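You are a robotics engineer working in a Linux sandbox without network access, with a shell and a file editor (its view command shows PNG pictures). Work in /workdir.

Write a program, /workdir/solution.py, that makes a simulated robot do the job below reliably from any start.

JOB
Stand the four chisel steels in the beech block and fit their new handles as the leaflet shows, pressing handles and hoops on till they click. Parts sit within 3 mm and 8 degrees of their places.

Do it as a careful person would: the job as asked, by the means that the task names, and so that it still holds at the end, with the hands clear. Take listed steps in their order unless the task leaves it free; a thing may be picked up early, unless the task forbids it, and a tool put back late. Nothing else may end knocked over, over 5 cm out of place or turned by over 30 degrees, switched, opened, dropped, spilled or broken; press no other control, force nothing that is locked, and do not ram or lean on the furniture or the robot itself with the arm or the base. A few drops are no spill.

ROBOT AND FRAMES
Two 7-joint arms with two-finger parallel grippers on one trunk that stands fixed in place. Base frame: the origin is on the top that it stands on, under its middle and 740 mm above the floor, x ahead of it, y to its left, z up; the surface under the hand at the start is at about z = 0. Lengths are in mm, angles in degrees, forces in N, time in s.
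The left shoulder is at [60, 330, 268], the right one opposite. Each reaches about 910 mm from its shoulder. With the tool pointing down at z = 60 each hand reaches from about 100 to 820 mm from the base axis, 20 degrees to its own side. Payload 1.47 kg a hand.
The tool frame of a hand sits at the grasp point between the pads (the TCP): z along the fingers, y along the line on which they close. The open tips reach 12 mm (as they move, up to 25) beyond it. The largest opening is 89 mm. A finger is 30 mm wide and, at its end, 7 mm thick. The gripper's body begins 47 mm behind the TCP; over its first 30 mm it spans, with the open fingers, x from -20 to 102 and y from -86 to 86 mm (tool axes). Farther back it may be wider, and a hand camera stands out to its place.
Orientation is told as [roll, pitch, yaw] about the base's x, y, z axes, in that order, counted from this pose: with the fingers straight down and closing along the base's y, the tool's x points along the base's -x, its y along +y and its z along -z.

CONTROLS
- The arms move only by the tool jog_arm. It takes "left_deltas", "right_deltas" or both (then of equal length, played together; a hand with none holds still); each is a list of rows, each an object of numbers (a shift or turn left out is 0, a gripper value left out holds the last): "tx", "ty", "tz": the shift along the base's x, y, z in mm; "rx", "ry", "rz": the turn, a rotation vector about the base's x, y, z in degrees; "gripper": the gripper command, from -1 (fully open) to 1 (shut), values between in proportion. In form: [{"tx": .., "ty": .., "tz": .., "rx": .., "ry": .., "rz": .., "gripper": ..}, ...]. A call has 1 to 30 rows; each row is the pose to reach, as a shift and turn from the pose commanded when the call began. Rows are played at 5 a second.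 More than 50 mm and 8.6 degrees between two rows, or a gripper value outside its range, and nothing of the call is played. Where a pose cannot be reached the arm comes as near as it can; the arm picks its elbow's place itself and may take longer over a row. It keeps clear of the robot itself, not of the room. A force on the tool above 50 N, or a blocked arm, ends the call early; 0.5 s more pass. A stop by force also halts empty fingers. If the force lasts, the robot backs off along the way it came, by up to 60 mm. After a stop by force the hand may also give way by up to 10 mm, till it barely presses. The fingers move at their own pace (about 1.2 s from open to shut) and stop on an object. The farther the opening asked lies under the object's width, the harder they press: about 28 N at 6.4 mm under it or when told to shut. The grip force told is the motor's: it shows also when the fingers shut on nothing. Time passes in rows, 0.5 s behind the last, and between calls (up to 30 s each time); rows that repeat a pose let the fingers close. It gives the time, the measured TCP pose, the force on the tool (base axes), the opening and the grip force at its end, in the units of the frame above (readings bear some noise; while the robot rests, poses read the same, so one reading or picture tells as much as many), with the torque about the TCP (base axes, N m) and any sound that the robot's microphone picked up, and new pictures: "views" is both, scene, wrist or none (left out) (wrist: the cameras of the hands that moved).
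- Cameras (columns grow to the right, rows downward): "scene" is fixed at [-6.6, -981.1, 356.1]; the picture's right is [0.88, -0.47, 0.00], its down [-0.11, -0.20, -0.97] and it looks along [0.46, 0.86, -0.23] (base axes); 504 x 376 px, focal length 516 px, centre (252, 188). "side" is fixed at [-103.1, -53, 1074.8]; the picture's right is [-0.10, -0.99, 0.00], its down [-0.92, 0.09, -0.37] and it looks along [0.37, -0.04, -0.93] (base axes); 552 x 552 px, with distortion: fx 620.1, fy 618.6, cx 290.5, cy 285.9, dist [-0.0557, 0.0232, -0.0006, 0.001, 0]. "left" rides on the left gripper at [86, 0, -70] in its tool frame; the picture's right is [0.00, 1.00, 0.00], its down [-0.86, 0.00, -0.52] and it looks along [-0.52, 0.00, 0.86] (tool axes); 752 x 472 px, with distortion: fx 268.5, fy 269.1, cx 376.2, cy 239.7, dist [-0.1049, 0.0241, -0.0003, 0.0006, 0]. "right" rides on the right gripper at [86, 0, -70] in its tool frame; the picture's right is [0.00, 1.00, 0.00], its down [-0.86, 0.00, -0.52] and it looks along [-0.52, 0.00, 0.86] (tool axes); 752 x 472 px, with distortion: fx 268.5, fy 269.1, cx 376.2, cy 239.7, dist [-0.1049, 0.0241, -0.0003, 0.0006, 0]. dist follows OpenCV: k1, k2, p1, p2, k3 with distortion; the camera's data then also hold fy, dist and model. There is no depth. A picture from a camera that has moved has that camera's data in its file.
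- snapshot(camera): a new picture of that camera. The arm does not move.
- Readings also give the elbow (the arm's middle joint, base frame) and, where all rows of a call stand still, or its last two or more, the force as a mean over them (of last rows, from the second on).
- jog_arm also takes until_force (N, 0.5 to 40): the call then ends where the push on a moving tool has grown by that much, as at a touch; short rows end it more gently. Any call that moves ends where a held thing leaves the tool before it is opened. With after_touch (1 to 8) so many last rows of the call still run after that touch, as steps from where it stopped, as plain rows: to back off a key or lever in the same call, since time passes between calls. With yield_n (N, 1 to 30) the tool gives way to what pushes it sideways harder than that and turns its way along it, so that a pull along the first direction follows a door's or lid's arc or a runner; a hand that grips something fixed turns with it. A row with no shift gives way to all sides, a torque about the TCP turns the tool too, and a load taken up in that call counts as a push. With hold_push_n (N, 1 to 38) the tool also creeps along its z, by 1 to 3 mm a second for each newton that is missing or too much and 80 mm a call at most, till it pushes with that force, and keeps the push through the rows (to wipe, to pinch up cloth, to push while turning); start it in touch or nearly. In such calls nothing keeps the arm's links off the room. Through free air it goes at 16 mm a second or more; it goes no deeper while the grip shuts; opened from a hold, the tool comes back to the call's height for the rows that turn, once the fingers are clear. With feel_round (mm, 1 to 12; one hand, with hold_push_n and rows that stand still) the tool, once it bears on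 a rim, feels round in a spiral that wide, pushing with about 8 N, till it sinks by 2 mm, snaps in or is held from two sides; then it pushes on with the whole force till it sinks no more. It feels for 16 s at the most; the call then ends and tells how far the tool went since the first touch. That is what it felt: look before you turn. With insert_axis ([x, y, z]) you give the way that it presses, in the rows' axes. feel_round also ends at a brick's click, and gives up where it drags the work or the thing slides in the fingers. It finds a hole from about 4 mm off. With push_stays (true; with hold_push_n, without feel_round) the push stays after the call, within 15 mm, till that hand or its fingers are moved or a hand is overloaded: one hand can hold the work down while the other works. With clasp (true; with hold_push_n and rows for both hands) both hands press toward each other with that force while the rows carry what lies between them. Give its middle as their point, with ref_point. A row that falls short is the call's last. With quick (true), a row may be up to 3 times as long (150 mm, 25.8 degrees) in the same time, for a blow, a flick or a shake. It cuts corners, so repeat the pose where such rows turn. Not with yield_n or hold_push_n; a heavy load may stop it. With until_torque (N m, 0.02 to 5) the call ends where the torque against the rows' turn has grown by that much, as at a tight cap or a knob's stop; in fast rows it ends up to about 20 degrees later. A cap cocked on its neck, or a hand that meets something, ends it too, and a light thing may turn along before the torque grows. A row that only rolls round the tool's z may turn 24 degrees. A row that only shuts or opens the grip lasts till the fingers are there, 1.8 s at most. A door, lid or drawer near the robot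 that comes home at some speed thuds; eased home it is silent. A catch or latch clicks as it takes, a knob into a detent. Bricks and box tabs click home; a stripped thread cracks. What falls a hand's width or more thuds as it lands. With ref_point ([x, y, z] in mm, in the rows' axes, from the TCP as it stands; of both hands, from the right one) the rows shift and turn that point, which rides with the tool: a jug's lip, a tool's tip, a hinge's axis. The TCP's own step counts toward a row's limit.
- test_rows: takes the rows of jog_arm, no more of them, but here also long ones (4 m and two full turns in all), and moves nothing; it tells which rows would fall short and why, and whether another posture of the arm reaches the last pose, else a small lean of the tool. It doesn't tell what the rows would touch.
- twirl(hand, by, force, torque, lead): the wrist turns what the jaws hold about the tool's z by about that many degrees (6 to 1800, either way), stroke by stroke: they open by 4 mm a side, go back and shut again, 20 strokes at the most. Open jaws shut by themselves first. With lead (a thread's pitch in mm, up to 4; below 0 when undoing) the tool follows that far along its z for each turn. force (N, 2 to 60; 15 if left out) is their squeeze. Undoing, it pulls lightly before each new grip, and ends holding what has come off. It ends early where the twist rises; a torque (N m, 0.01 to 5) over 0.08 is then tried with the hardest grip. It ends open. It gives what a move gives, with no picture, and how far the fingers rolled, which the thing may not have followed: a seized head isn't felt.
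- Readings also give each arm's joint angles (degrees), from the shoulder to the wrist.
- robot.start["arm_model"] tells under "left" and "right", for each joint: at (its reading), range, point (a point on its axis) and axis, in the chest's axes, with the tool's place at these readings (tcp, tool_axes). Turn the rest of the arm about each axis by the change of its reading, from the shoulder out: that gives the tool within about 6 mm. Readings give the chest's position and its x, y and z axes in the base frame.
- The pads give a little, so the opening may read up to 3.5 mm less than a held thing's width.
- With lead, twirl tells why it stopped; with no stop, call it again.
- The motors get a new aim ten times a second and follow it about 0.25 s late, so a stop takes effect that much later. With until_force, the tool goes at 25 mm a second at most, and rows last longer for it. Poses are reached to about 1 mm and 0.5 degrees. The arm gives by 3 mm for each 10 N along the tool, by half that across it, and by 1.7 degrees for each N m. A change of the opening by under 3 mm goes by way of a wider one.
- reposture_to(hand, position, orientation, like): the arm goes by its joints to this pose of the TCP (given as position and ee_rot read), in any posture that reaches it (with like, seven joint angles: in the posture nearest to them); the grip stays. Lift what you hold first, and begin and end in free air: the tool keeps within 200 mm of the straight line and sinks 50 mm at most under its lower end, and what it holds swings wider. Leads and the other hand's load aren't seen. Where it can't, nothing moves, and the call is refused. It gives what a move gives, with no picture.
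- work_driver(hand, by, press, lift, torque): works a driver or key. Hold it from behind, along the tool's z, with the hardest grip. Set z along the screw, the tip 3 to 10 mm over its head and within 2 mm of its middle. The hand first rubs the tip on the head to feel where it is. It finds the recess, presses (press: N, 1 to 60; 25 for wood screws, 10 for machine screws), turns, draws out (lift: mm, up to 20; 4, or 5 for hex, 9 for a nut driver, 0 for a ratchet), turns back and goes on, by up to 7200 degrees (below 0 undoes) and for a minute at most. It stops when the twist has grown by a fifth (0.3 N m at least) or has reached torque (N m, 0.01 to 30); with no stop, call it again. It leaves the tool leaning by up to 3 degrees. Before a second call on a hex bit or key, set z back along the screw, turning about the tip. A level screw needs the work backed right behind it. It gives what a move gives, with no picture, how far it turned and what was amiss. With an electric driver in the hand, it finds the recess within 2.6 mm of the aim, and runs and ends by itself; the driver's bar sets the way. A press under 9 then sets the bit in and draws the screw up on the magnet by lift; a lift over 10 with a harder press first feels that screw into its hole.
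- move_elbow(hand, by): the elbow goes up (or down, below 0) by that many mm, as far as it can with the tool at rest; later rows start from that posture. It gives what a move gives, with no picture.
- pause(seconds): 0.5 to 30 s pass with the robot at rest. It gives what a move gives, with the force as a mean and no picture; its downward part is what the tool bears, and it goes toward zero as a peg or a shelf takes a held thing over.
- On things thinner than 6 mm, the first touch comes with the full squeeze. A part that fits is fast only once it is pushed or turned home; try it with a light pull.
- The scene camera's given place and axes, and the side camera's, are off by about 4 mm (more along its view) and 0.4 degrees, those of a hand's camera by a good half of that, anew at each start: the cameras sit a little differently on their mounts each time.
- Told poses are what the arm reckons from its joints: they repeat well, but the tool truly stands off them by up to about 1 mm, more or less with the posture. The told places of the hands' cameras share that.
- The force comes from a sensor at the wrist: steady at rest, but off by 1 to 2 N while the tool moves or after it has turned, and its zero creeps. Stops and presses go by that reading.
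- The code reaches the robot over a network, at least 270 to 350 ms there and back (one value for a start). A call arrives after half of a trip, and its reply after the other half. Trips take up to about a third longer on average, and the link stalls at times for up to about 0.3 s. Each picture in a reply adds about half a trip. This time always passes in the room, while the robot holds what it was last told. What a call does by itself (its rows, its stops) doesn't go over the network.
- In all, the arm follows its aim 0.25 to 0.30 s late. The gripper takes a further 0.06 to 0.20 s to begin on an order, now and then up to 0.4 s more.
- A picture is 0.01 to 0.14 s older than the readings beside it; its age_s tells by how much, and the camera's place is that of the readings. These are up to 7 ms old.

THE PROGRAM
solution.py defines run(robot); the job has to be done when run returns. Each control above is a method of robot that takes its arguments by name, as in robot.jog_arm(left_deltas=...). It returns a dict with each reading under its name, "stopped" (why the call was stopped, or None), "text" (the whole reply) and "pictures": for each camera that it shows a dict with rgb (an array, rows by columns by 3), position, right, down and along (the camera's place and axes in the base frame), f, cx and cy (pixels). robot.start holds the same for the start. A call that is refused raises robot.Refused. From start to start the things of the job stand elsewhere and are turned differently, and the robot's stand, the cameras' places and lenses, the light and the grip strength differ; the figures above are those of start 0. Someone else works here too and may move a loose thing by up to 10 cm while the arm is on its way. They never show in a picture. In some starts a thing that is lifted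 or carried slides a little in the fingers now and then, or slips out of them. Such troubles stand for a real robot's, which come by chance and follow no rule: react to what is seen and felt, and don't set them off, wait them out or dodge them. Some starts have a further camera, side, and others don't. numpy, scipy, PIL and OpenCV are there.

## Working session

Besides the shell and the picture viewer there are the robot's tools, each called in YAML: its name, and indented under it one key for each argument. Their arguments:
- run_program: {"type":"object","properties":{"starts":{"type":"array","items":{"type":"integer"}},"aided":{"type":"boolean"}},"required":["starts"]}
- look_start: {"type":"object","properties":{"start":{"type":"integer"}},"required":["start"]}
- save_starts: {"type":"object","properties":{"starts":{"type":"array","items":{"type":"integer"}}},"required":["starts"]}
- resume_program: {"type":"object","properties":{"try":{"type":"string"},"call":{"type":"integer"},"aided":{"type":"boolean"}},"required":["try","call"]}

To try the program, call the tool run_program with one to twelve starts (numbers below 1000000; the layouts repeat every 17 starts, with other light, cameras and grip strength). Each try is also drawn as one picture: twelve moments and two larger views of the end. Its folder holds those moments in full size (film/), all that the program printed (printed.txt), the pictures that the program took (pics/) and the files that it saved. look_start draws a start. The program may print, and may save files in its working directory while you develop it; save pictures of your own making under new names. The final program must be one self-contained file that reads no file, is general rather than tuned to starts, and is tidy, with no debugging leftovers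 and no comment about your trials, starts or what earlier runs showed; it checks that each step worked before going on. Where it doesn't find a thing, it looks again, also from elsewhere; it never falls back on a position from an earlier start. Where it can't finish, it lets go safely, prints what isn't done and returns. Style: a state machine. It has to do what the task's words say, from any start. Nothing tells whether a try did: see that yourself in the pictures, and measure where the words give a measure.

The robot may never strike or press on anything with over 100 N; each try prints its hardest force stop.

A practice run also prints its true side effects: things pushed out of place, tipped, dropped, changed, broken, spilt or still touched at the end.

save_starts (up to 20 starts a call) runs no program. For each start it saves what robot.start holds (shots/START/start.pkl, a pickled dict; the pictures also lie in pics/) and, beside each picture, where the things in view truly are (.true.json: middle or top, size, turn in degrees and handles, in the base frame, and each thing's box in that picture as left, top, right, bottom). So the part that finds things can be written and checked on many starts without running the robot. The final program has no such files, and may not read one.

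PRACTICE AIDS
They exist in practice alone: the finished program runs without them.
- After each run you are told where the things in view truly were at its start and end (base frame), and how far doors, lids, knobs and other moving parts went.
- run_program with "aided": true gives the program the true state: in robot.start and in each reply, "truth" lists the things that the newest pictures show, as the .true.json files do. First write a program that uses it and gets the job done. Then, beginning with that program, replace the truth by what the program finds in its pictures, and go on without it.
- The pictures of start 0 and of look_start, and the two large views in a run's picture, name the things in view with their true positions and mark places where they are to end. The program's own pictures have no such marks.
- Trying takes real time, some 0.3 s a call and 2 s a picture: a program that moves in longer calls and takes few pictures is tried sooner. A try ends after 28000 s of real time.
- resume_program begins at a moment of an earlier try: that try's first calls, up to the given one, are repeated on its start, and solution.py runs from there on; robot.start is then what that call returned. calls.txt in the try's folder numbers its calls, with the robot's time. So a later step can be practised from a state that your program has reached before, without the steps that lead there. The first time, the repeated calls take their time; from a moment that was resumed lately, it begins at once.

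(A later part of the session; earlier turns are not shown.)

View /tmp/m.png

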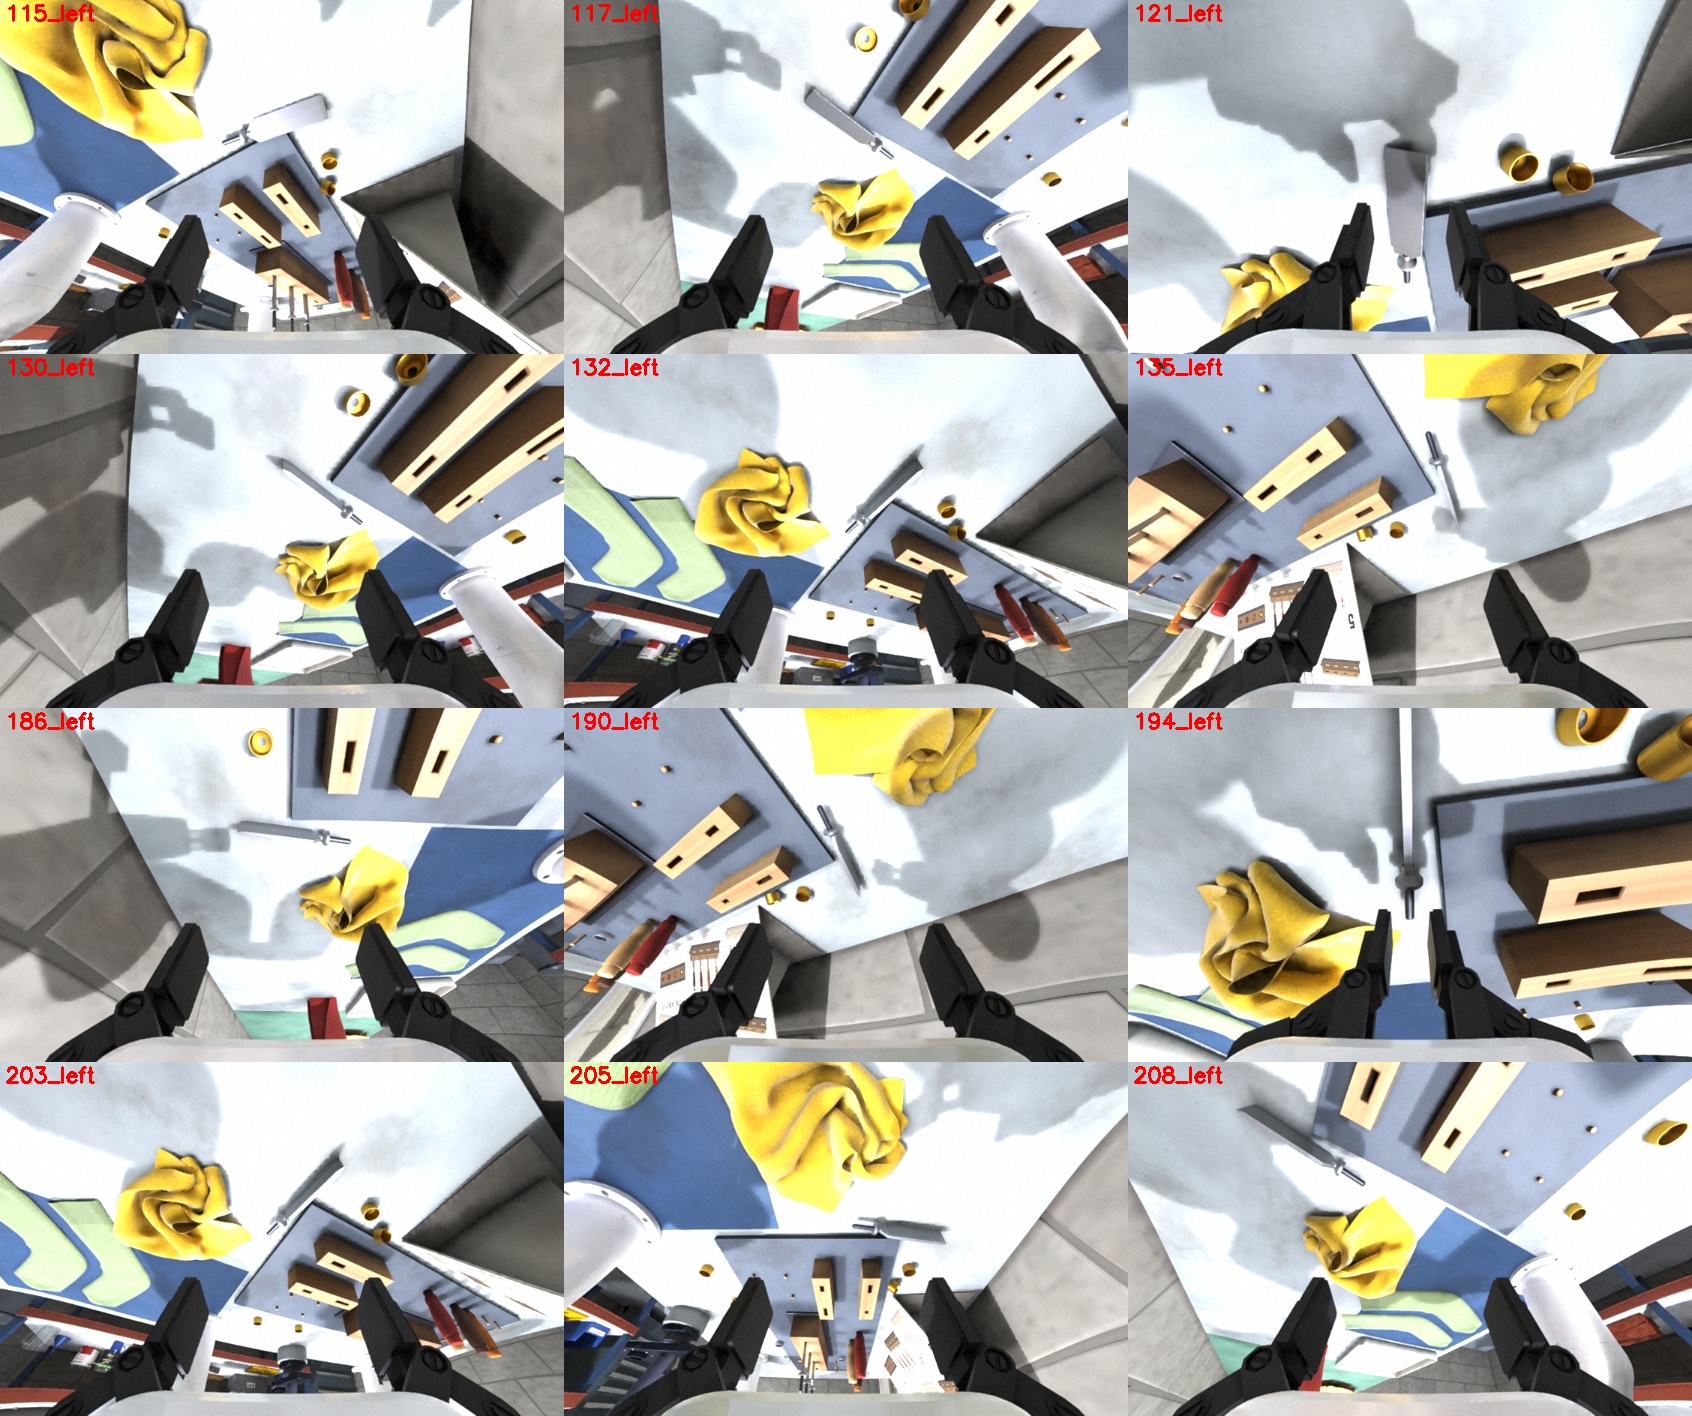

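```bash
cd /workdir; sed -n 92,700p src/f_bench.py
```

```text
LIKELY, SURE, SHANK_ALLOWANCE = 0.38, 0.52, 0.05

# Brightness, red over green and green over blue of ash, boxwood, stained wood and walnut,
# which the leaflet puts on the steels from the narrowest to the broadest.
TINT = np.array([[1 / 6, 1, 0], [1 / 6, -1, 1], [1 / 6, 0, -1]])
WOODS = np.array([[2.36, 0.13, 0.26], [2.19, 0.37, 0.46], [2.08, 0.58, 0.07], [2.03, 0.19, 0.12]])

TILE = 48
CLOTH_HUE, CLOTH_AREA, CLOTH_TOP = 0.3, 5000, 45


def tile_offsets(step):
    return grid(*[np.arange(0, TILE, step) - (TILE - step) / 2] * 2)


class Bench:
    """What is known of the block, the board, the loose parts and the chisels so far."""

    def __init__(self):
        self.room = Relief(robot_and_room())
        self.fixed = Relief(unknown_bench(), self.room)
        self.cloths = Relief(np.zeros((0, 3)))
        self.block = self.board = None
        self.parts, self.stacks, self.vanished = [], [[] for _ in SLOT_Y], []

    def relief(self, without=(), extra=()):
        points = [part.points for part in self.parts + list(extra) if part not in without]
        return Relief(np.vstack(points + [np.zeros((0, 3))]), self.fixed)

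    def hazards(self):
        """The relief, with the missing parts wherever they could stand tall."""
        return self.relief(extra=[Part(part.kind, raised(part.pose, 25 * part.kind.is_steel)) for part in self.homes()])

    def loose(self):
        return [part for part in self.parts if not part.fitted]

    def missing(self):
        """How many parts of each kind have not been found."""
        wanted = collections.Counter({HANDLE: 4, FERRULE: 4, **dict.fromkeys(STEELS[::-1], 1), HOOP: 4})
        return wanted - collections.Counter(part.kind for part in self.parts)

    def floor(self, points):
        local = placed(inverse(self.board), points)
        return BOARD_TOP * (np.abs(local[..., :2] - (30, 0)) < (150, 390)).all(-1)

    def slot(self, size, height=BLOCK_TOP):
        return self.block @ shift(0, SLOT_Y[size], height)

    def wanted(self, size):
        """The kind of part that a chisel needs next; None when it is whole."""
        return (build(size) + [None])[len(self.stacks[size])]

    def seat(self, size):
        """Where a chisel's next part belongs, from what has last been seen of its slot or its steel."""
        stack = self.stacks[size]
        return (stack[0].pose if stack else self.slot(size, SLOT_FOOT)) @ shift(z=self.wanted(size).seat)

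    def occupant(self, size):
        """A loose part that rests on a chisel or over its slot, if there is one."""
        for part in self.loose():
            points = placed(inverse(self.slot(size)), part.points[::5])
            if ((length(points[:, :2]) < 18) & (points[:, 2] > 0)).any():
                return part
        return None

    def fasten(self, part, size):
        """Count a part as the next one of a chisel."""
        part.pose = aligned(part.pose, self.seat(size)) if self.stacks[size] else part.pose
        part.fitted, part.size = True, size
        self.stacks[size].append(part)

    def mouths(self):
        """The tops of the racks' slots and of the block's free ones."""
        return ([self.board @ shift(x, y, RACK_TOP) for x, y in RACK_SLOTS]
                + [self.slot(size) for size in range(4) if not self.stacks[size]])

    def is_in_slot(self, part):
        """Whether a part is a steel that sticks in some slot, however deep."""
        mouths = placed(inverse(part.pose), origin(np.array(self.mouths())))
        return part.kind.is_steel and lean(part.pose) < 35 and (length(mouths - mouths.clip(0, 45 * UP)) < 12).any()

    def homes(self):
        """The missing parts as they would stand in the racks or on their seats."""
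        if self.block is None:
            return []
        parts = [Part(kind, self.board @ shift(x, y, RACK_FOOT)) for kind, (x, y) in zip(STEELS, RACK_SLOTS)]
        parts += [Part(self.wanted(size), raised(self.seat(size), rise))
                  for rise in (0, 10) for size in range(4) if self.wanted(size)]
        return [part for part in parts if part.kind in self.missing()]

    def settle(self, block, board):
        """Note where the block and the board are; the chisels go with the block."""
        for part in itertools.chain(*self.stacks):
            part.pose = block @ inverse(self.block) @ part.pose
        self.block, self.board = block, board
        self.fixed = Relief(np.vstack([placed(board, board_fittings()), placed(block, block_top())]), self.room)

    def find_block(self, views):
        """Find the block and the board, and calibrate the cameras on them; gives whether that worked."""
        offsets, best, block = tile_offsets(4), -1, None
        fields = {view: view.edge_field(3) for view in views}
        for x, y in grid(np.arange(200, 450, TILE), np.arange(-288, 289, TILE)):
            poses = shift(x, y) @ turn(z=spaced(-20, 20, 2.5))
            seeing = sorted(views, key=lambda view: -view.sees(placed(shift(x, y), grid([0], SLOT_Y, [70]))).sum())
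            scores = sum(match(view, fields[view], BLOCK, poses, offsets) for view in seeing[:3])
            if scores.max() > best:
                best, (index, offset) = scores.max(), np.unravel_index(scores.argmax(), scores.shape)
                block = shift(*offsets[offset]) @ poses[index]
        hidden = Relief(placed(block, block_top())).hides
        spread = [5, 5, 0.01, 0.001, 0.001, 2]
        block, score = refine(BLOCK, block, views, block, spread, hidden, 9)
        if score > LIKELY - 0.1:
            starts = [block] + [self.board] * (self.board is not None)
            self.settle(block, best_fit(BOARD, starts, views, block, spread, hidden, 9)[0])
            self.calibrate(views, [], 9)
            self.find_leaflet(fields)
        return score > LIKELY - 0.1

    def find_leaflet(self, fields):
        """Find where along the board's far edge the leaflet leans, given the pictures' edge fields."""
        places, offsets = self.board @ shift(0, np.arange(-240, 241, 24)), grid(range(-9, 10, 3), range(-12, 12, 3))
        poses = places @ shift(208, 0, 3) @ turn(y=30)
        scores = sum(match(view, field, LEAFLET, poses, offsets) for view, field in fields.items())
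        index, offset = np.unravel_index(scores.argmax(), scores.shape)
        place = shift(*offsets[offset]) @ places[index]
        self.room = Relief(np.vstack([robot_and_room(), placed(place, leaflet((-220, 220)))]))
        self.settle(self.block, self.board)

    def find_cloths(self, views):
        """Note where cloths lie: they show as yellow or green patches that are larger than any part."""
        xs, ys = np.arange(0, 700, 4), np.arange(-800, 801, 4)
        spots = grid(xs, ys, [10])
        weights = np.array([view.sees(spots) * ((view.eye - spots) @ UP / length(view.eye - spots)) ** 8
                            for view in views])
        hues = np.array([LOG_LEVELS[sample(view.rgb, view.project(spots))] @ (-1, 2, -1) for view in views])
        hue = (weights * hues).sum(0) / (weights.sum(0) + 1e-3)
        rings = Relief(np.vstack([0 * UP] + [part.points for part in self.parts if part.kind.is_ring]))
        coloured = (hue > np.median(hue) + CLOTH_HUE) & (rings.height(spots, 4) == 0)
        _, patches, sizes, _ = cv2.connectedComponentsWithStats(np.uint8(coloured).reshape(len(xs), -1))
        cloth = (patches > 0) & (16 * sizes[patches, cv2.CC_STAT_AREA] > CLOTH_AREA)
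        inward = 4 * cv2.distanceTransform(np.uint8(cloth), cv2.DIST_L2, 5).ravel()
        self.cloths = Relief(np.c_[spots[:, :2], np.minimum(10 + inward, CLOTH_TOP) * (inward > 0)])

    def calibrate(self, views, parts, reach):
        """Fit the cameras' seats together with the block, the board and some parts that stand level."""
        block, board, *poses = calibrate(views, [BLOCK, BOARD] + [part.kind.shape for part in parts],
                                         [self.block, self.board] + [part.pose for part in parts],
                                         self.fixed.hides, reach)
        self.settle(block, board)
        for part, pose in zip(parts, poses):
            part.pose = pose

    def is_in_place(self, views):
        """False where the block or the board should show in the pictures and doesn't."""
        hidden = self.relief().hides
        for shape, pose in ((BLOCK, self.block), (BOARD, self.board)):
            shown = sum(view.measure(shape, pose, 2, hidden)[-1].sum() for view in views)
            if shown > 400 and refine(shape, pose, views, pose, [1, 1, 0.3, 0.03, 0.03, 0.2], hidden, 3)[1] < LIKELY:
                return False
        return True

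    def sight_slot(self, view, size):
        """Correct the block's pose from a close picture of a slot; gives whether it shows."""
        block, score = refine(BLOCK, self.block, [view], self.slot(size), [2, 2, 0.1, 0.02, 0.02, 0.7],
                              self.relief().hides, 5)
        if score > LIKELY:
            self.settle(block, self.board)
        return score > LIKELY

    def sight_chisel(self, view, size):
        """See which way a chisel leans in its slot; gives whether it shows."""
        stack, pivot = self.stacks[size], self.slot(size)
        shape = Shape(*[(piece, lift + part.kind.seat) for part in stack[2:] or stack
                        for piece, lift in part.kind.shape.pieces])
        starts = pivot @ turn(y=np.arange(-2, 3)) @ shift(z=SLOT_FOOT - BLOCK_TOP)
        foot, score = best_fit(shape, starts, [view], pivot, [1.2, 1.2, 0.3, 1, 1, 2], self.relief(stack).hides, 5)
        if score > LIKELY - 0.05:
            for part in stack:
                part.pose = foot @ shift(z=part.kind.seat)
        return score > LIKELY - 0.05

    def tipping(self, size):
        """How far a chisel's top part stands off its slot's axis, across the row."""
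        return placed(inverse(self.slot(size)), self.stacks[size][-1].middle[None])[0, 0]

    def best_views(self, part, views, relief, count=4):
        points = part.points[::29]
        shown = np.array([np.mean(view.sees(points) & ~relief.hides(points, view.eye)) for view in views])
        worth = shown * (shown > 0.3) * np.array([view.scale(part.middle) for view in views]) ** 2
        return [views[index] for index in np.argsort(worth)[::-1][:count] if worth[index] > 0]

    def level_rest(self, kind, pose):
        """The level pose that a part is near, with axes and spreads for its errors; None if it is far from level."""
        middle, tilt = Part(kind, pose).middle, lean(pose)
        along, floor = turn(z=heading(pose[:3, 2])) @ turn(y=tilt), self.fixed.height(middle)
        if kind.is_steel:
            foot = self.board[2, 3] + (RACK_FOOT if pose[2, 3] < (RACK_FOOT + SLOT_FOOT) / 2 else SLOT_FOOT)
            if tilt < 8 and abs(pose[2, 3] - foot) < 6:
                return shift(*middle[:2], foot) @ turn(z=heading(pose[:3, 0])), np.eye(4), [3, 3, 0.1, 1, 1, 3]
            if tilt > 45 and abs(pose[2, 1]) < 0.3:
                return shift(*origin(pose)) @ along, along, [3, 3, 3, 3, 3, 0.5]
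        elif min(tilt, 180 - tilt) < (45 if kind.is_ring else 12) and abs(middle[2] - kind.height / 2 - floor) < 5:
            pose = shift(*middle[:2], floor + kind.height / 2) @ turn(y=180 * (tilt > 90)) @ shift(z=-kind.height / 2)
            return pose, np.eye(4), [3, 3, 0.1, 0.01, 0.01, 0.01]
        elif abs(tilt - kind.lying) < 12:
            pose = shift(*middle) @ along @ turn(y=kind.lying - tilt) @ shift(z=-kind.height / 2)
            sunk = floor - placed(pose, kind.points)[:, 2].min()
            if abs(sunk) < 5:
                return raised(pose, sunk), along, [0.5, 3, 3, 5, 0.5, 0.01]
        return None

    def fit(self, part, views, relief, rivals=()):
        """Correct a loose part's pose from pictures, beginning with it and with any rival poses; gives its score."""
        kind, frame, fits = part.kind, shift(*part.middle), []
        for start in (part.pose, *rivals):
            spread = [4, 4, 4] + [12 if kind.is_ring else 8] * 3
            pose, score = refine(kind.shape, start, views, frame, spread, relief.hides)
            fits.append((score - (0.05 if relief.bears(Part(kind, pose)) else 0.12), score, pose))
            if len(fits) == 1 and score < LIKELY - 0.15:
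                break
            for pose, axes, spread in filter(None, (self.level_rest(kind, start), self.level_rest(kind, pose))):
                pose, score = refine(kind.shape, pose, views, frame @ axes, spread, relief.hides, 3)
                fits.append((score + 0.02, score + 0.02, pose))
        _, part.score, part.pose = max(fits, key=lambda fit: fit[0])
        if kind.is_steel:
            shank = refine(Shape(SHANK), part.pose, views, part.pose, [0.2] * 6, relief.hides, 1)[1]
            part.score = min(part.score, shank + SHANK_ALLOWANCE)
        elif 1 < lean(part.pose) < 179:
            part.pose = shift(*origin(part.pose)) @ turn(z=heading(part.pose[:3, 2])) @ turn(y=lean(part.pose))
        return part.score

    def confirm(self, part, views):
        """Whether the pictures show a part about where it was; if so, its pose is brought up to date."""
        relief, seen = self.relief([part]), Part(part.kind, part.pose)
        views = self.best_views(part, views, relief)
        if views and self.fit(seen, views, relief) > LIKELY - 0.15 and length(seen.middle - part.middle) > 3:
            self.fit(seen, views, relief)
        if seen.score > LIKELY:
            part.pose, part.score = seen.pose, seen.score
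        return seen.score > LIKELY

    def orient(self, part, views):
        """Add what close pictures tell of which way round a part is to what is known of that."""
        relief, rival = self.relief([part]), Part(part.kind, part.turned_over())
        self.fit(rival, views, relief)
        part.conviction = part.conviction / 2 + part.merit(views, relief.hides) - rival.merit(views, relief.hides)
        if part.conviction < 0:
            part.pose = rival.pose if rival.score > LIKELY else part.turned_over()
            part.conviction *= -1

    def shows(self, part, views):
        """False where a part should show in the pictures and doesn't."""
        relief = self.relief([part])
        views = self.best_views(part, views, relief)
        spread = [1.5, 1.5, 1.5, 2, 2, 2]
        return not views or refine(part.kind.shape, part.pose, views, shift(*part.middle), spread,
                                   relief.hides, 3)[1] > LIKELY - 0.08

    def review(self, views, area, aloft):
        """Forget the loose parts of an area that are gone, and look there for all that are missing."""
        for part in self.loose():
            inside = ((area[:, 0] < part.middle[:2]) & (part.middle[:2] < area[:, 1])).all()
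            doubtful = part.failures and part.score < SURE
            if inside and (doubtful or not self.shows(part, views) and not self.confirm(part, views)):
                self.parts.remove(part)
        if self.missing():
            Search(self, views, area).run(aloft)
        self.sort_handles()

    def sort_handles(self):
        """Tell by their colours which chisel each loose handle belongs on."""
        handles = [part for part in self.parts if part.kind is HANDLE]

        def misfit(sizes):
            errors = np.array([part.colour for part in handles]) @ TINT - WOODS[list(sizes)]
            against = sum(100 * (part.fitted and part.size != size) + 0.07 * part.refusals[size]
                          for part, size in zip(handles, sizes))
            return np.square(errors - errors.sum(0) / (len(handles) + 2)).sum() + against

        if handles:
            for part, size in zip(handles, min(itertools.permutations(range(4), len(handles)), key=misfit)):
                part.size = size


def distinct(parts, distance, angle=180):
    """The parts by falling score, without those that lie near a better one and lean like it."""
    parts = sorted(parts, key=lambda part: -part.score)
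    middles, leans = np.array([part.middle for part in parts]), np.array([lean(part.pose) for part in parts])
    kept = []
    for index, middle in enumerate(middles):
        if ((length(middles[kept] - middle) > distance) | (np.abs(leans[kept] - leans[index]) > angle)).all():
            kept.append(index)
    return [parts[index] for index in kept]


class Search:
    """A search for the missing parts through some pictures of an area, tile by tile."""

    def __init__(self, bench, views, area):
        self.bench, self.views = bench, views
        self.axes = [np.arange(low, high + TILE, TILE) for low, high in area]
        self.tiles = grid(*self.axes)
        self.relief, self.fields = bench.relief(), {}

    def run(self, aloft):
        """Look in the racks and on the seats, then on the ground, and with aloft also on and against other things."""
        bench = self.bench
        for shape, pose in [(BLOCK, bench.block), (BOARD, bench.board)]:
            self.explain(shape, pose)
        for part in bench.parts:
            self.explain(part.kind.shape, part.pose)
        for part in bench.homes():
            home = part.middle
            if self.is_there(part, 1) and length(part.middle - home) < 9:
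                self.add(part)
        self.read_edges()
        glances = [self.glance(tile, 8) for tile in self.tiles]
        edges, warmth = (self.smoothed([glance[item] for glance in glances], size) for item, size in ((2, 13), (3, 5)))
        for kind, count in bench.missing().items():
            self.read_edges()
            cells = grid(range(16), range(16)).sum(1) % (1 if kind.is_ring else 2) == 0
            promising = cells & (edges > (0.11 if kind.is_steel else 0.2)) & kind.has_warmth(warmth)
            hits = [hit for tile, glance, spots in zip(self.tiles, glances, promising) if spots.any()
                    for hit in self.scan(kind, self.rests(tile, kind.level, 0, BOARD_TOP), glance, spots)]
            found = self.best_of(hits, count, [])
            if aloft and sum(part.score > SURE for part in found) < count:
                hits = [hit for mouth in bench.mouths() if kind.is_steel for hit in self.scan_slot(kind, mouth)]
                found = self.best_of(hits + [hit for tile in self.tiles for hit in self.scan_aloft(kind, tile, cells)],
                                     count, found)
            for part in distinct(found, 9):
                self.add(part)
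        for view in self.views:
            view.unexplained[:] = 1

    def explain(self, shape, pose):
        for view in self.views:
            view.explain(shape, pose, self.bench.fixed.hides)

    def read_edges(self):
        self.relief = self.bench.relief()
        for view in self.views:
            self.fields[view] = view.edge_field(1.5)

    def add(self, part):
        if part.kind in self.bench.missing() and not any(part.meets(other) for other in self.bench.loose()):
            self.bench.parts.append(part)
            self.explain(part.kind.shape, part.pose)

    def glance(self, tile, height):
        """The views that show a tile best at some height, their weights, and the edges and warmth they show there."""
        fixed = self.bench.fixed
        spots = np.c_[tile + tile_offsets(3), np.zeros(256)]
        spots[:, 2] = np.maximum(self.bench.floor(spots) + height, fixed.height(spots) + 8)
        weights = np.array([view.sees(spots) * (300 / length(spots - view.eye)) ** 4 for view in self.views])
        order = np.argsort(-weights.mean(1))[:6]
        weights = np.array([weights[index] * ~fixed.hides(spots, self.views[index].eye) for index in order])
        best = np.argsort(-weights.mean(1))[:4]
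        views, weights = [self.views[index] for index in order[best]], weights[best]
        weights *= (spots[:, 2] < height + 45) / (weights.sum(0) + 0.1)
        edges, warmth = 0, 0
        for view, weight in zip(views, weights):
            pixels = view.project(spots)
            levels = LOG_LEVELS[sample(view.rgb, pixels)]
            edges += weight * length(sample(self.fields[view], pixels))
            warmth += weight * (levels[:, 0] - levels[:, 2])
        return views, weights, edges, warmth

    def smoothed(self, values, size):
        """Values of the cells of all tiles, each averaged with its neighbours."""
        rows, columns = map(len, self.axes)
        image = np.reshape(values, (rows, columns, 16, 16)).swapaxes(1, 2).reshape(16 * rows, 16 * columns)
        return cv2.blur(image, (size, size)).reshape(rows, 16, columns, 16).swapaxes(1, 2).reshape(-1, 256)

    def rests(self, tile, attitudes, *floors):
        """Those attitudes, set on some floors, in which a part would be borne at two places somewhere on a tile."""
        lifts = shift(*tile, floors)[:, None]
        poses, undersides = (lifts @ attitudes[0]).reshape(-1, 4, 4), placed(lifts, attitudes[1])
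        points = undersides.reshape(len(poses), 1, -1, 3) + np.c_[tile_offsets(12), np.zeros(16)][:, None]
        touch = points[..., 2] < self.relief.height(points, 6) + 5
        buried = (points[..., 2] < self.relief.height(points) - 8).sum(-1) > 2
        span = np.where(touch.any(-1), 11 - touch.argmax(-1) - touch[..., ::-1].argmax(-1), 0)
        return poses[((span > 3) & ~buried).any(1)]

    def scan(self, kind, poses, glance, cells):
        """The best matches of a kind, at some poses, in some cells of a tile."""
        offsets = tile_offsets(3)[cells]
        scores = np.zeros((len(poses), len(offsets)))
        for view, weight in zip(glance[0], glance[1][:, cells]):
            if weight.max() > 0.12 and len(poses):
                scores += weight * match(view, self.fields[view], kind.shape, poses, offsets)
        hits = []
        for group in (lean(poses) < 1, lean(poses) > 1):
            if group.any():
                alike = scores * group[:, None]
                hits += [Part(kind, shift(*offsets[cell]) @ poses[alike[:, cell].argmax()], alike[:, cell].max())
                         for cell in np.argsort(-alike.max(0))[:24]]
        return distinct(hits, 9, 30)

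    def scan_aloft(self, kind, tile, cells):
        """The best matches of a kind on top of the block or a rack, or leaning on anything, in a tile."""
        poses = np.concatenate([self.rests(tile, kind.level, RACK_TOP, BLOCK_TOP),
                                self.rests(tile, kind.leaning, self.bench.floor(np.r_[tile, 0][None])[0])])
        return self.scan(kind, poses, self.glance(tile, 35), cells) if len(poses) else []

    def scan_slot(self, kind, mouth):
        """The best matches of a steel that has dropped into a slot and stuck there, high and aslant."""
        along, across, depth = grid(range(-28, 29, 2), range(-16, 17, 2), range(2, 41, 3)).T
        poses = (mouth @ turn(along, across) @ shift(z=-depth))[np.hypot(along, 2 * across) * depth < 400]
        views = self.bench.best_views(Part(kind, mouth), self.views, self.relief)
        if not views:
            return []
        offsets = grid([0], range(-8, 9, 2))
        scores = np.mean([match(view, self.fields[view], kind.shape, poses, offsets) for view in views], axis=0)
        return [Part(kind, shift(*offsets[scores[index].argmax()]) @ poses[index], scores[index].max())
                for index in np.argsort(-scores.max(1))[:20]]

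    def could_rest(self, part, slack):
        """Whether a part lies on something or sticks in a slot, neither in the air nor deep in the bench's fittings."""
        if self.bench.is_in_slot(part):
            return True
        points, fixed = part.points[::5], self.bench.fixed
        buried = np.mean(points[:, 2] < fixed.height(points) - slack) > 0.15
        return (self.relief.overlap(points, 0) > -slack and not buried
                and part.middle[2] > fixed.height(part.middle) - slack)

    def is_there(self, part, least_views):
        """Fit a part closely, and tell whether its outline and its colour are right."""
        seeing = self.bench.best_views(part, self.views, self.relief)
        rolls = [45, -45] * (not part.upright)
        rivals = [part.pose @ turn(z=roll) for roll in rolls] if part.kind.is_steel else [part.turned_over()]
        sunk = (self.bench.floor(part.points) - part.points[:, 2]).max()
        rivals += [raised(part.pose, min(sunk, 6))] * bool(sunk > 2)
        if len(seeing) < least_views or self.bench.fit(part, seeing, self.relief, rivals) < LIKELY:
            return False
        part.read_colour(seeing, self.relief.hides)
        return part.kind.has_warmth(part.colour[0] - part.colour[2]) or part.kind.is_steel and part.upright

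    def is_mirage(self, part):
        """Whether a faint match lies where others have already failed to bear a closer look."""
        return part.score < SURE and sum(length(other.middle - part.middle) < 20 for other in self.bench.vanished) > 1

    def best_of(self, hits, count, found):
        """The parts found so far and those among the likeliest hits, until there are enough sure ones."""
        tries = 0
        for part in distinct(hits, 9, 30):
            sure = [other for other in found if other.score > SURE]
            if tries == 44 or len(sure) >= count:
                break
            if self.could_rest(part, 8) and not any(part.meets(other) for other in self.bench.parts + sure):
                tries += 1
                if self.is_there(part, 2) and self.could_rest(part, 5) and not self.is_mirage(part):
                    found = distinct(found + [part], 9)
        return found
```

```bash
cd /workdir; cat src/d_view.py
```

```text
# ---------------------------------------------------------------- pictures

LOG_LEVELS = np.log(np.arange(256) + 25).astype(np.float32)
PLAIN_EDGE = 0.05
VIVID = np.float32(2.5 * np.eye(3) - 0.5)  # makes a change of hue count more than one of brightness
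EDGE_BIAS = 0.7  # by how many pixels a whole outline may seem too wide or too narrow


def fingertip(width):
    """How far the fingertips reach beyond the TCP at this opening."""
    return np.sqrt(55 ** 2 - (width / 2 - 9) ** 2) - 29.5


def finger_boxes(width):
    """Boxes (x, y, z spans) round the pad, the knuckle and the link of the finger on the +y side."""
    half, tip = width / 2, fingertip(width)
    return [((-15, 15), (half, half + 8), (tip - 14, tip)),
            ((-15, 15), (half, half + 12), (tip - 42, tip - 14)),
            ((-16, 16), (half, half + 20), (tip - 52, tip - 42)),
            ((-18, 18), (half, half + 33), (tip - 70, tip - 52)),
            ((-19, 19), (half, max(half + 42, 56)), (-77, min(tip - 62, -42)))]


def sample(image, spots):
    """Bilinear lookup at any array of pixel positions."""
    flat = np.ascontiguousarray(spots, np.float32).reshape(-1, 2)
    padded = np.zeros((len(flat) // 256 + 1, 256, 2), np.float32)
    padded.reshape(-1, 2)[:len(flat)] = flat
    values = cv2.remap(image, padded, None, cv2.INTER_LINEAR)
    return values.reshape((-1,) + image.shape[2:])[:len(flat)].reshape(spots.shape[:-1] + image.shape[2:])


def doubled(normals):
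    """Directions as unit vectors at twice their angle, so that opposite ones agree."""
    across, down = normals[..., 0], normals[..., 1]
    return np.stack([across ** 2 - down ** 2, 2 * across * down], -1)


def balanced(normals, weights):
    """Weights that keep an outline's commonest direction from outvoting the others."""
    directions, total = doubled(normals), weights.sum(-1, keepdims=True) + 1e-9
    common = (weights[..., None] * directions).sum(-2) / total
    weights = weights * (1 - 0.9 * (directions * common[..., None, :]).sum(-1))
    return weights * total / (weights.sum(-1, keepdims=True) + 1e-9)


class View:
    """A wrist picture, with the camera's pose and a mask of what the gripper leaves free."""

    def __init__(self, picture, arm):
        self.rgb, self.arm, self.tool = np.asarray(picture["rgb"], np.uint8), arm, arm.tool
        left, _, right = np.linalg.svd(np.array([picture[key] for key in ("right", "down", "along")]).T)
        self.told = shift(*picture["position"])
        self.told[:3, :3] = left @ right
        self.focal = np.array([picture["f"], picture.get("fy", picture["f"])])
        self.centre = np.array([picture["cx"], picture["cy"]])
        self.distortion = np.array(picture.get("dist", np.zeros(5)))
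        self.width = arm.width
        self.mask_gripper()
        self.unexplained = np.ones(self.free.shape, np.uint8)

    @property
    def camera(self):
        return self.told @ self.arm.mount

    @property
    def eye(self):
        return origin(self.camera)

    def project(self, points):
        camera = self.camera
        x, y, depth = camera[:3, :3].T @ points.reshape(-1, 3).T - (origin(camera) @ camera[:3, :3])[:, None]
        depth = np.maximum(depth, np.sqrt(x * x + y * y) / 2.3 + 1e-6)
        x, y = x / depth, y / depth
        k1, k2, p1, p2, k3 = self.distortion
        r2 = x * x + y * y
        scale = 1 + r2 * (k1 + r2 * (k2 + r2 * k3))
        bent = (x * scale + 2 * p1 * x * y + p2 * (r2 + 2 * x * x),
                y * scale + 2 * p2 * x * y + p1 * (r2 + 2 * y * y))
        pixels = np.array(bent) * self.focal[:, None] + self.centre[:, None]
        return pixels.T.reshape(points.shape[:-1] + (2,))

    def scale(self, point):
        """Pixels to the millimetre at a point."""
        return self.focal[0] / max(length(point - self.eye), 80)

    def sees(self, points):
        return sample(self.free, self.project(points)) > 200

    def mask_gripper(self):
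        self.free = np.zeros(self.rgb.shape[:2], np.uint8)
        self.free[3:-3, 3:-3] = 255
        boxes = finger_boxes(self.width) + [((-38, 40), (0, 55), (-62, -50))]
        for spans, side in itertools.product(boxes, (1, -1)):
            self.mask(placed(self.tool, grid(*spans) * (1, side, 1)))

    def mask(self, points):
        """Leave out what lies behind a convex thing."""
        outline = cv2.convexHull(np.round(self.project(points)).astype(np.int32))
        cv2.fillConvexPoly(self.free, outline, 0)
        cv2.polylines(self.free, [outline], True, 0, 4)

    def edge_field(self, blur):
        """Edge direction (as a doubled angle) times edge strength (0 to 1), spread by some pixels."""
        image = cv2.GaussianBlur(cv2.transform(LOG_LEVELS[self.rgb], VIVID), (0, 0), 0.8)
        du = cv2.Scharr(image, cv2.CV_32F, 1, 0, scale=1 / 32)
        dv = cv2.Scharr(image, cv2.CV_32F, 0, 1, scale=1 / 32)
        tensor = np.dstack([(du * du - dv * dv).mean(2), 2 * (du * dv).mean(2)])
        tensor /= (du * du + dv * dv).mean(2)[..., None] + (0.5 * PLAIN_EDGE) ** 2
        return cv2.GaussianBlur(tensor * ((self.free > 0) & (self.unexplained > 0))[..., None], (0, 0), blur)

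    def explain(self, shape, pose, hidden):
        """Keep the edges of a known thing from counting toward any other."""
        points, pixels, normals, weights = (item[0] for item in self.outline(shape, pose[None]))
        half = normals[:, ::-1] * (1, -1) * weights[:, None] / 2
        strokes = np.stack([pixels - half, pixels + half], 1)[(weights > 0) & ~hidden(points, self.eye)]
        cv2.polylines(self.unexplained, list(np.round(strokes).astype(np.int32)), False, 0, 3)

    def outline(self, shape, poses):
        """Edge points of a shape at several poses: places, pixels, pixel normals, pixel lengths."""
        points, along = shape.edges(placed(inverse(poses), self.eye[None])[:, 0])
        shown = length(along).any(0)
        points, along = placed(poses, points[:, shown]), rotated(poses, along[:, shown])
        pixels = self.project(points)
        along = (self.project(points + 0.1 * along) - pixels) * 10
        weights = length(along)
        normals = along[..., ::-1] * (1, -1) / np.maximum(weights, 1e-9)[..., None]
        return points, pixels, normals, weights * (sample(self.free, pixels) > 200)

    def find_edges(self, pixels, normals, reach):
        """Mean offset along each normal to the edges within reach, and how plain they are."""
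        offsets = np.arange(-reach - 2, reach + 2.1, 0.5)
        across = np.array([-1.5, 0, 1.5])[:, None, None, None] * (normals[:, None, ::-1] * (1, -1))
        spots = pixels[:, None] + offsets[:, None] * normals[:, None] + across
        levels = sample(self.rgb, spots).astype(np.float32)
        mean = levels.mean(0)
        slope = (mean[:, 3:] + mean[:, 2:-1] - mean[:, 1:-2] - mean[:, :-3]) / 2
        skew = (levels[2] - levels[0])[:, 1:-2] / 6 + (levels[2] - levels[0])[:, 2:-1] / 6
        contrast = length(slope @ VIVID) / length(mean[:, 1:-2] + 25)
        plain = contrast ** 2 / (contrast ** 2 + (0.6 * PLAIN_EDGE) ** 2)
        plain *= (length(slope) ** 2 / (length(slope) ** 2 + length(skew) ** 2 + 1e-6)) ** 4
        light = mean ** 2
        steepness = length(light[:, 3:] + light[:, 2:-1] - light[:, 1:-2] - light[:, :-3])
        before, here, after = steepness[:, :-2], steepness[:, 1:-1], steepness[:, 2:]
        peak = (here >= before) & (here > after)
        offsets = offsets[2:-3] + 0.25 + 0.25 * (before - after) / np.minimum(before + after - 2 * here, -1e-6)
        offsets, plain = np.where(peak, offsets, 0), peak * plain[:, 1:-1]
        merit = plain * np.exp(-2 * (offsets / reach) ** 2) + 1e-9
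        share = merit / merit.sum(1, keepdims=True)
        return (share * offsets).sum(1), (share * plain).sum(1)

    def measure(self, shape, pose, reach, hidden=None):
        """Compare a shape with the picture.

        Gives the edge points, how their offsets answer to a shift, the offsets, how far these
        can be trusted, how plain the edges are, and the pixel length that each point stands for.
        """
        points, pixels, normals, weights = (item[0] for item in self.outline(shape, pose[None]))
        keep = weights > 0.2
        if hidden and keep.any():
            keep[keep] = ~hidden(points[keep], self.eye)
        if not keep.any():
            return [np.zeros((0, 3))] * 2 + [np.zeros(0)] * 4
        points, pixels, normals, weights = points[keep], pixels[keep], normals[keep], weights[keep]
        moved = self.project(points[:, None] + 0.1 * np.eye(3)) - pixels[:, None]
        answer = 10 * (moved * normals[:, None]).sum(-1)
        offsets, plain = self.find_edges(pixels, normals, reach)
        unexplained = sample(self.unexplained, pixels + offsets[:, None] * normals)
        plain, weights = plain * unexplained, balanced(normals, weights) * (0.4 + 0.6 * unexplained)
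        trust = plain * np.minimum(weights / 4, 2) / (1 + (offsets / (0.4 * reach)) ** 2) ** 2
        return points, answer, offsets, trust, plain, weights


def motion_rows(frame, points, answer):
    """How edge offsets answer to a shift (mm) and a turn (degrees) given in a frame."""
    axes = frame[:3, :3]
    return np.c_[answer @ axes, np.radians(np.cross(points - origin(frame), answer)) @ axes]


def nudged(frame, motion):
    return frame @ shift(*motion[:3]) @ turn(*motion[3:]) @ inverse(frame)


def refine(shape, pose, views, frame, spread, hidden=None, reach=6.0):
    """Fit a shape to the pictures' edges; gives its pose and a score from 0 to 1.

    spread: how far it may shift along and turn about the axes of frame (standard deviations).
    reach: how far from its outline edges are looked for at first.
    """
    motion, stiffness, fitted = np.zeros(7), np.diag(np.r_[spread, EDGE_BIAS] ** -2.0), pose
    middle = placed(pose, shape.centre)[0]
    for reach in np.geomspace(reach, 1, 12):
        found = [view.measure(shape, fitted, max(2, round(reach * view.scale(middle))), hidden) for view in views]
        points, answer, offsets, trust, plain, weights = (np.concatenate(item) for item in zip(*found))
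        outward = np.sign(((points - points.sum(0) / max(len(points), 1)) * answer).sum(1))
        rows = np.c_[motion_rows(frame @ shift(*motion[:3]), points, answer), outward]
        weighted = rows.T * trust
        motion += np.linalg.solve(weighted @ rows + stiffness, weighted @ offsets - stiffness @ motion)
        fitted, motion[6] = nudged(frame, motion[:6]) @ pose, 0
    return fitted, (weights * plain * np.exp(-(offsets / 1.3) ** 2)).sum() / (weights.sum() + 30)


def best_fit(shape, starts, views, frame, spread, hidden=None, reach=6.0):
    """The best of the fits that begin at several poses."""
    return max((refine(shape, start, views, frame, spread, hidden, reach) for start in starts), key=lambda fit: fit[1])


def match(view, field, shape, poses, offsets, axes=np.eye(3)[:2]):
    """How well a shape fits a picture's edge field at some poses, each moved by offsets along two axes."""
    points, pixels, normals, weights = view.outline(shape, poses)
    slopes = [view.project(points + axis) - pixels for axis in axes]
    terms = np.stack([pixels] + slopes, 1).reshape(len(poses), 3, -1).astype(np.float32)
    wanted = doubled(normals) * balanced(normals, weights)[..., None]
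    wanted = np.float32(wanted / (weights.sum(1)[:, None, None] + 20)).reshape(len(poses), -1, 1)
    if not terms.size:
        return np.zeros((len(poses), len(offsets)))
    moves = np.float32(np.c_[np.ones(len(offsets)), offsets])
    return np.array([cv2.remap(field, (moves @ term).reshape(len(offsets), -1, 2), None, cv2.INTER_NEAREST)
                     .reshape(len(offsets), -1) @ direction for term, direction in zip(terms, wanted)])[..., 0]


def oddness(slips):
    """How uncommon it is that a part has shifted and turned so much between the pads."""
    amounts = np.concatenate([origin(slips), rotation_vector(slips)], -1)
    return np.log1p((amounts / [1.2, 9, 1.5, 9, 2.5, 12]) ** 2 / 2).sum(-1)


def find_held(kind, view, expected, pivot):
    """The likeliest pose of a part that may have slid, swung or rolled between the pads, and its score.

    pivot: a frame between the pads, with z along the part as expected and y along the line on which they close.
    """
    swings, rolls = (range(-45, 46), range(-4, 5)) if kind.is_steel else (range(-25, 26), [0])
    steps = grid(range(-4, 3), swings, rolls)
    slips = shift(z=3 * steps[:, 0]) @ turn(y=2 * steps[:, 1]) @ turn(z=8 * steps[:, 2])
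    poses = pivot @ slips @ inverse(pivot) @ expected
    offsets, axes, field = grid(range(-4, 5), (-1, 0, 1)), pivot[:3, [0, 2]].T, view.edge_field(1.5)
    scores = np.vstack([match(view, field, kind.shape, some, offsets, axes) for some in np.array_split(poses, 16)])
    scores -= 0.02 * (oddness(slips)[:, None] + oddness(shift(offsets[:, 0], 0, offsets[:, 1])))
    chosen = []
    for index in np.argsort(-scores.max(1)):
        if len(chosen) < 8 and (np.abs(steps[chosen] - steps[index]).max(1) > 1).all():
            chosen.append(index)
    starts = [expected, *shift(*(offsets[scores[chosen].argmax(1)] @ axes).T) @ poses[chosen]]
    spread = [1.2, 0.8, 0.6, 1, 1.5, 4 if kind.is_steel else 0.1]
    return max((refine(kind.shape, start, [view], pivot, spread, reach=3) for start in starts),
               key=lambda fit: fit[1] - 0.04 * oddness(inverse(pivot) @ fit[0] @ inverse(expected) @ pivot))


def calibrate(views, shapes, poses, hidden, reach):
    """Fit level things and the cameras' seats to many pictures at once; gives the things' poses."""
    arms = list(dict.fromkeys(view.arm for view in views))
    spread = np.r_[np.tile([30, 30, 0.3, 0.03, 0.03, 5], len(shapes)), np.tile([3, 3, 3, 0.4, 0.4, 0.4], len(arms))]
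    motion = np.concatenate([np.zeros(6 * len(shapes))]
                            + [np.r_[origin(arm.mount), rotation_vector(arm.mount)] for arm in arms])
    stiffness, fitted = np.diag(spread ** -2.0), list(poses)
    for reach in np.repeat(np.arange(reach, 1, -1), 2):
        normal, pull = stiffness.copy(), -stiffness @ motion
        for view, (index, shape) in itertools.product(views, enumerate(shapes)):
            points, answer, offsets, trust, _, _ = view.measure(shape, fitted[index], reach, hidden)
            rows = np.zeros((len(points), len(shapes) + len(arms), 6))
            rows[:, index] = motion_rows(fitted[index], points, answer)
            rows[:, len(shapes) + arms.index(view.arm)] = -motion_rows(view.camera, points, answer)
            rows = rows.reshape(len(points), len(spread))
            weighted = rows.T * trust
            normal += weighted @ rows
            pull += weighted @ offsets
        motion += np.linalg.solve(normal, pull)
        changes = [shift(*step[:3]) @ turn(*step[3:]) for step in motion.reshape(-1, 6)]
        fitted = [pose @ change for pose, change in zip(poses, changes)]
        for arm, change in zip(arms, changes[len(shapes):]):
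            arm.mount = change
    for view in views:
        view.mask_gripper()
    return fitted
```

```bash
cd /workdir; cat src/c_dims.py
```

```text
BOARD_TOP, BLOCK_TOP, SLOT_FOOT, RACK_TOP, RACK_FOOT = 12.0, 70.0, 28.0, 54.0, 16.0
BLADE_WIDTHS = (10, 16, 22, 30)
SLOT_Y = (117, 39, -39, -117)
RACK_SLOTS = ((135, 235), (55, 315), (135, 315), (55, 235))


def slot(y, width):
    return box((-3, 3), (y - width / 2 - 0.6, y + width / 2 + 0.6), (BLOCK_TOP - 1.1, BLOCK_TOP - 1), 3)


BLOCK = Shape(box((-32, 32), (-148, 148), (18, BLOCK_TOP), 8), box((-47.5, 47.5), (-157.5, 157.5), (12, 18), 12),
              *map(slot, SLOT_Y, BLADE_WIDTHS))
BOARD = Shape(box((-120, 180), (-390, 390), (0, BOARD_TOP), 14),
              box((41, 69), (205, 345), (BOARD_TOP, RACK_TOP), 8),
              box((121, 149), (205, 345), (BOARD_TOP, RACK_TOP), 8))
LEAFLET = Shape(box((0, 1), (-210, 210), (0, 297), 14), box((0, 1), (-200, -62), (42, 82), 6))  # and its darkest figure

HANDLE_BODY = Turned([(0, 0), (9.4, 0), (9.4, 14.4), (11.9, 14.4), (13.9, 23.5), (12.7, 32), (14.4, 46),
                      (15.3, 57), (15.8, 68), (15.3, 85), (13.6, 100), (11.2, 100), (11.2, 112),
                      (9.8, 114.5), (0, 114.5)], {1: 1, 3: 0.5, 10: 1, 11: 1, 13: 1}, 4)
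HOOP_BODY = Turned([(12.8, 0), (13.8, 0), (13.8, 10), (12.7, 12.6), (11.5, 12.6), (11.5, 1.5)],
                   {0: 1, 1: 1, 3: 1, 4: 1}, 3.5)
FERRULE_BODY = Turned([(3.9, 0), (11.5, 0), (11.5, 16), (10, 16), (10, 1.5), (3.9, 1.5)],
                      {1: 1, 2: 1, 3: 1, 4: 0.4, 5: 1}, 3)
SHANK = Turned([(0, 104), (4.5, 104), (9.4, 108.7), (9.4, 112), (3.3, 112), (3.3, 141.5), (1.3, 144),
                (0, 144)], {2: 0.7, 3: 1, 5: 0.5, 6: 2}, 3)


def blade(width):
    side = np.array([(2.5, 4.5, 104), (2.5, width / 2, 91), (2.5, width / 2, 8), (0.3, width / 2, 0)])
    face = np.vstack([side, side[::-1] * (1, -1, 1)])
    return Faceted(face * (-1, 1, 1), face, 4, creases=0.3)


def circle(radius, height):
    return placed(turn(z=np.arange(0, 360, 15)), np.array([[radius, 0, height]]))[:, 0]


FERRULE_MARKS = [(circle(10.7, 16), circle(8.5, 16), (0, 0, 1)), (circle(5.4, 0), circle(2.4, 0), (0, 0, -1))]


class Kind:
    """A sort of part: its shape, how it rests, where it is held and where it belongs.

    lying: its lean when it lies on a level surface.
    warmth: the range in which the log of its red over its blue lies.
    holds: (from height, to height, width, whether round) of the stretches that the pads may bear on.
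    seat: the height of its foot over the steel's foot when it is fitted.
    entry: how far above its seat it first meets what it goes on or in.
    marks: what tells which way round it is, if its outline doesn't: points on either side of an edge,
        and the way that the face with that edge looks.
    """

    def __init__(self, name, shape, lying, warmth, holds, seat, entry, size=None, clicks=False, marks=()):
        self.name, self.shape, self.lying, self.warmth = name, shape, lying, warmth
        self.holds, self.seat, self.entry, self.size, self.clicks = holds, seat, entry, size, clicks
        self.marks, self.is_steel = marks, size is not None
        self.points = shape.surface()
        self.height = self.points[:, 2].max()
        self.radius = length(self.points[:, :2]).max()
        self.is_ring = self.height < 20
        if self.is_ring:
            self.level, self.leaning = self.attitudes([0, 40, lying]), self.attitudes([20, 65])
        else:
            self.level = self.attitudes([lying - 7, lying, lying + 7] + [0] * (not self.is_steel))
            self.leaning = self.attitudes(lying + np.r_[-78:-13:8, 14:79:8])

    def has_warmth(self, warmth):
        return (self.warmth[0] < warmth) & (warmth < self.warmth[1])

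    def attitudes(self, tilts):
        """Poses with the middle over the origin and the lowest point at height 0, and points along their undersides."""
        poses, undersides = [], []
        for tilt in tilts:
            pose = turn(y=tilt) @ shift(z=-self.height / 2)
            pose = raised(pose, -placed(pose, self.points)[:, 2].min())
            points = placed(pose, self.points) * (1, 0, 1)
            stations = np.linspace(points[:, 0].min(), points[:, 0].max(), 12)[:, None]
            lowest = (points[:, 2] * np.sin(np.radians(tilt or 90)) + 3 * np.abs(points[:, 0] - stations)).argmin(1)
            spins = turn(z=np.arange(0, 360, 30 if self.is_ring else 7.5) if tilt else [0])
            poses.append(spins @ pose)
            undersides.append(placed(spins, points[lowest]))
        return np.concatenate(poses), np.concatenate(undersides)


STEELS = [Kind(f"{width} mm steel", Shape(blade(width), SHANK), 86, (-9, 0.3),
               [(115, 141, 6.6, True), (55, 90, width, False), (20, 55, width, False)], 0, BLOCK_TOP - SLOT_FOOT, size)
          for size, width in enumerate(BLADE_WIDTHS)]
FERRULE = Kind("ferrule", Shape(FERRULE_BODY), 90, (0.2, 9), [(0, 16, 23, True)], 112, 32, marks=FERRULE_MARKS)
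HANDLE = Kind("handle", Shape(HANDLE_BODY), 88, (0.03, 9), [(60, 80, 31.6, True)], 114, 30, clicks=True)
HOOP = Kind("hoop", Shape(HOOP_BODY), 90, (-9, 0.2), [(0, 10, 27.6, True)], 214, 14.5, clicks=True)


def build(size):
    """The kinds of part that make up one chisel, in the leaflet's order."""
    return [STEELS[size], FERRULE, HANDLE, HOOP]


class Part:
    """One loose or fitted part, with its pose as last seen and how well it was seen."""

    def __init__(self, kind, pose, score=0.0):
        self.kind, self.pose, self.score = kind, pose, score
        self.size = kind.size
        self.colour, self.refusals = np.zeros(3), [0] * 4
        self.fitted, self.failures, self.parkings, self.conviction = False, 0, 0, 0.0

    @property
    def middle(self):
        return placed(self.pose, self.kind.height / 2 * UP[None])[0]

    @property
    def points(self):
        return placed(self.pose, self.kind.points)

    @property
    def upright(self):
        return lean(self.pose) < 8

    def meets(self, other):
        """Whether the two would take up the same room."""
        if length(self.middle - other.middle) > (self.kind.height + other.kind.height) / 2 + 15:
            return False
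        local = placed(inverse(other.pose), self.points[::5])
        inside = (length(local[:, :2]) < other.kind.radius - 2) & (local[:, 2] > 0) & (local[:, 2] < other.kind.height)
        return inside.mean() > 0.12 or length(self.middle - other.middle) < 12

    def doubt(self, size):
        """Note that it would not click onto a chisel: it may be upside down, or belong on another."""
        self.conviction -= 0.08
        self.refusals[size] += 1

    def turned_over(self):
        half = self.kind.height / 2
        return self.pose @ shift(z=half) @ turn(y=180) @ shift(z=-half)

    def open_ends(self):
        """The ways in which those of its ends look that can be seen from above."""
        return [normal for normal in (self.pose[:3, 2], -self.pose[:3, 2]) if normal[2] > -0.3]

    def merit(self, views, hidden):
        """How well some pictures bear out that it is this way round."""
        total = 0.0 if self.kind.marks else self.score
        for view, (here, there, normal) in itertools.product(views, self.kind.marks):
            pairs = placed(self.pose, np.array([here, there]))
            sight = view.eye - pairs[0].mean(0)
            facing = rotated(self.pose, np.array(normal)) @ sight / length(sight)
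            shown = view.sees(pairs[0]) & ~hidden(pairs[0], view.eye)
            if facing > 0.3 and shown.mean() > 0.5:
                levels = LOG_LEVELS[sample(view.rgb, view.project(pairs[:, shown]))]
                contrast = np.median(np.abs(levels[0] - levels[1]).mean(1))
                total += facing * (140 / length(sight)) ** 2 * (min(contrast, 0.4) - 0.07)
        return total

    def read_colour(self, views, hidden):
        """Note its median log colour in the pictures that show it."""
        points = self.points[::7]
        levels = [LOG_LEVELS[sample(view.rgb, view.project(points))][view.sees(points) & ~hidden(points, view.eye)]
                  for view in views]
        self.colour = np.median(np.vstack(levels + [np.zeros(3)]), axis=0)
```

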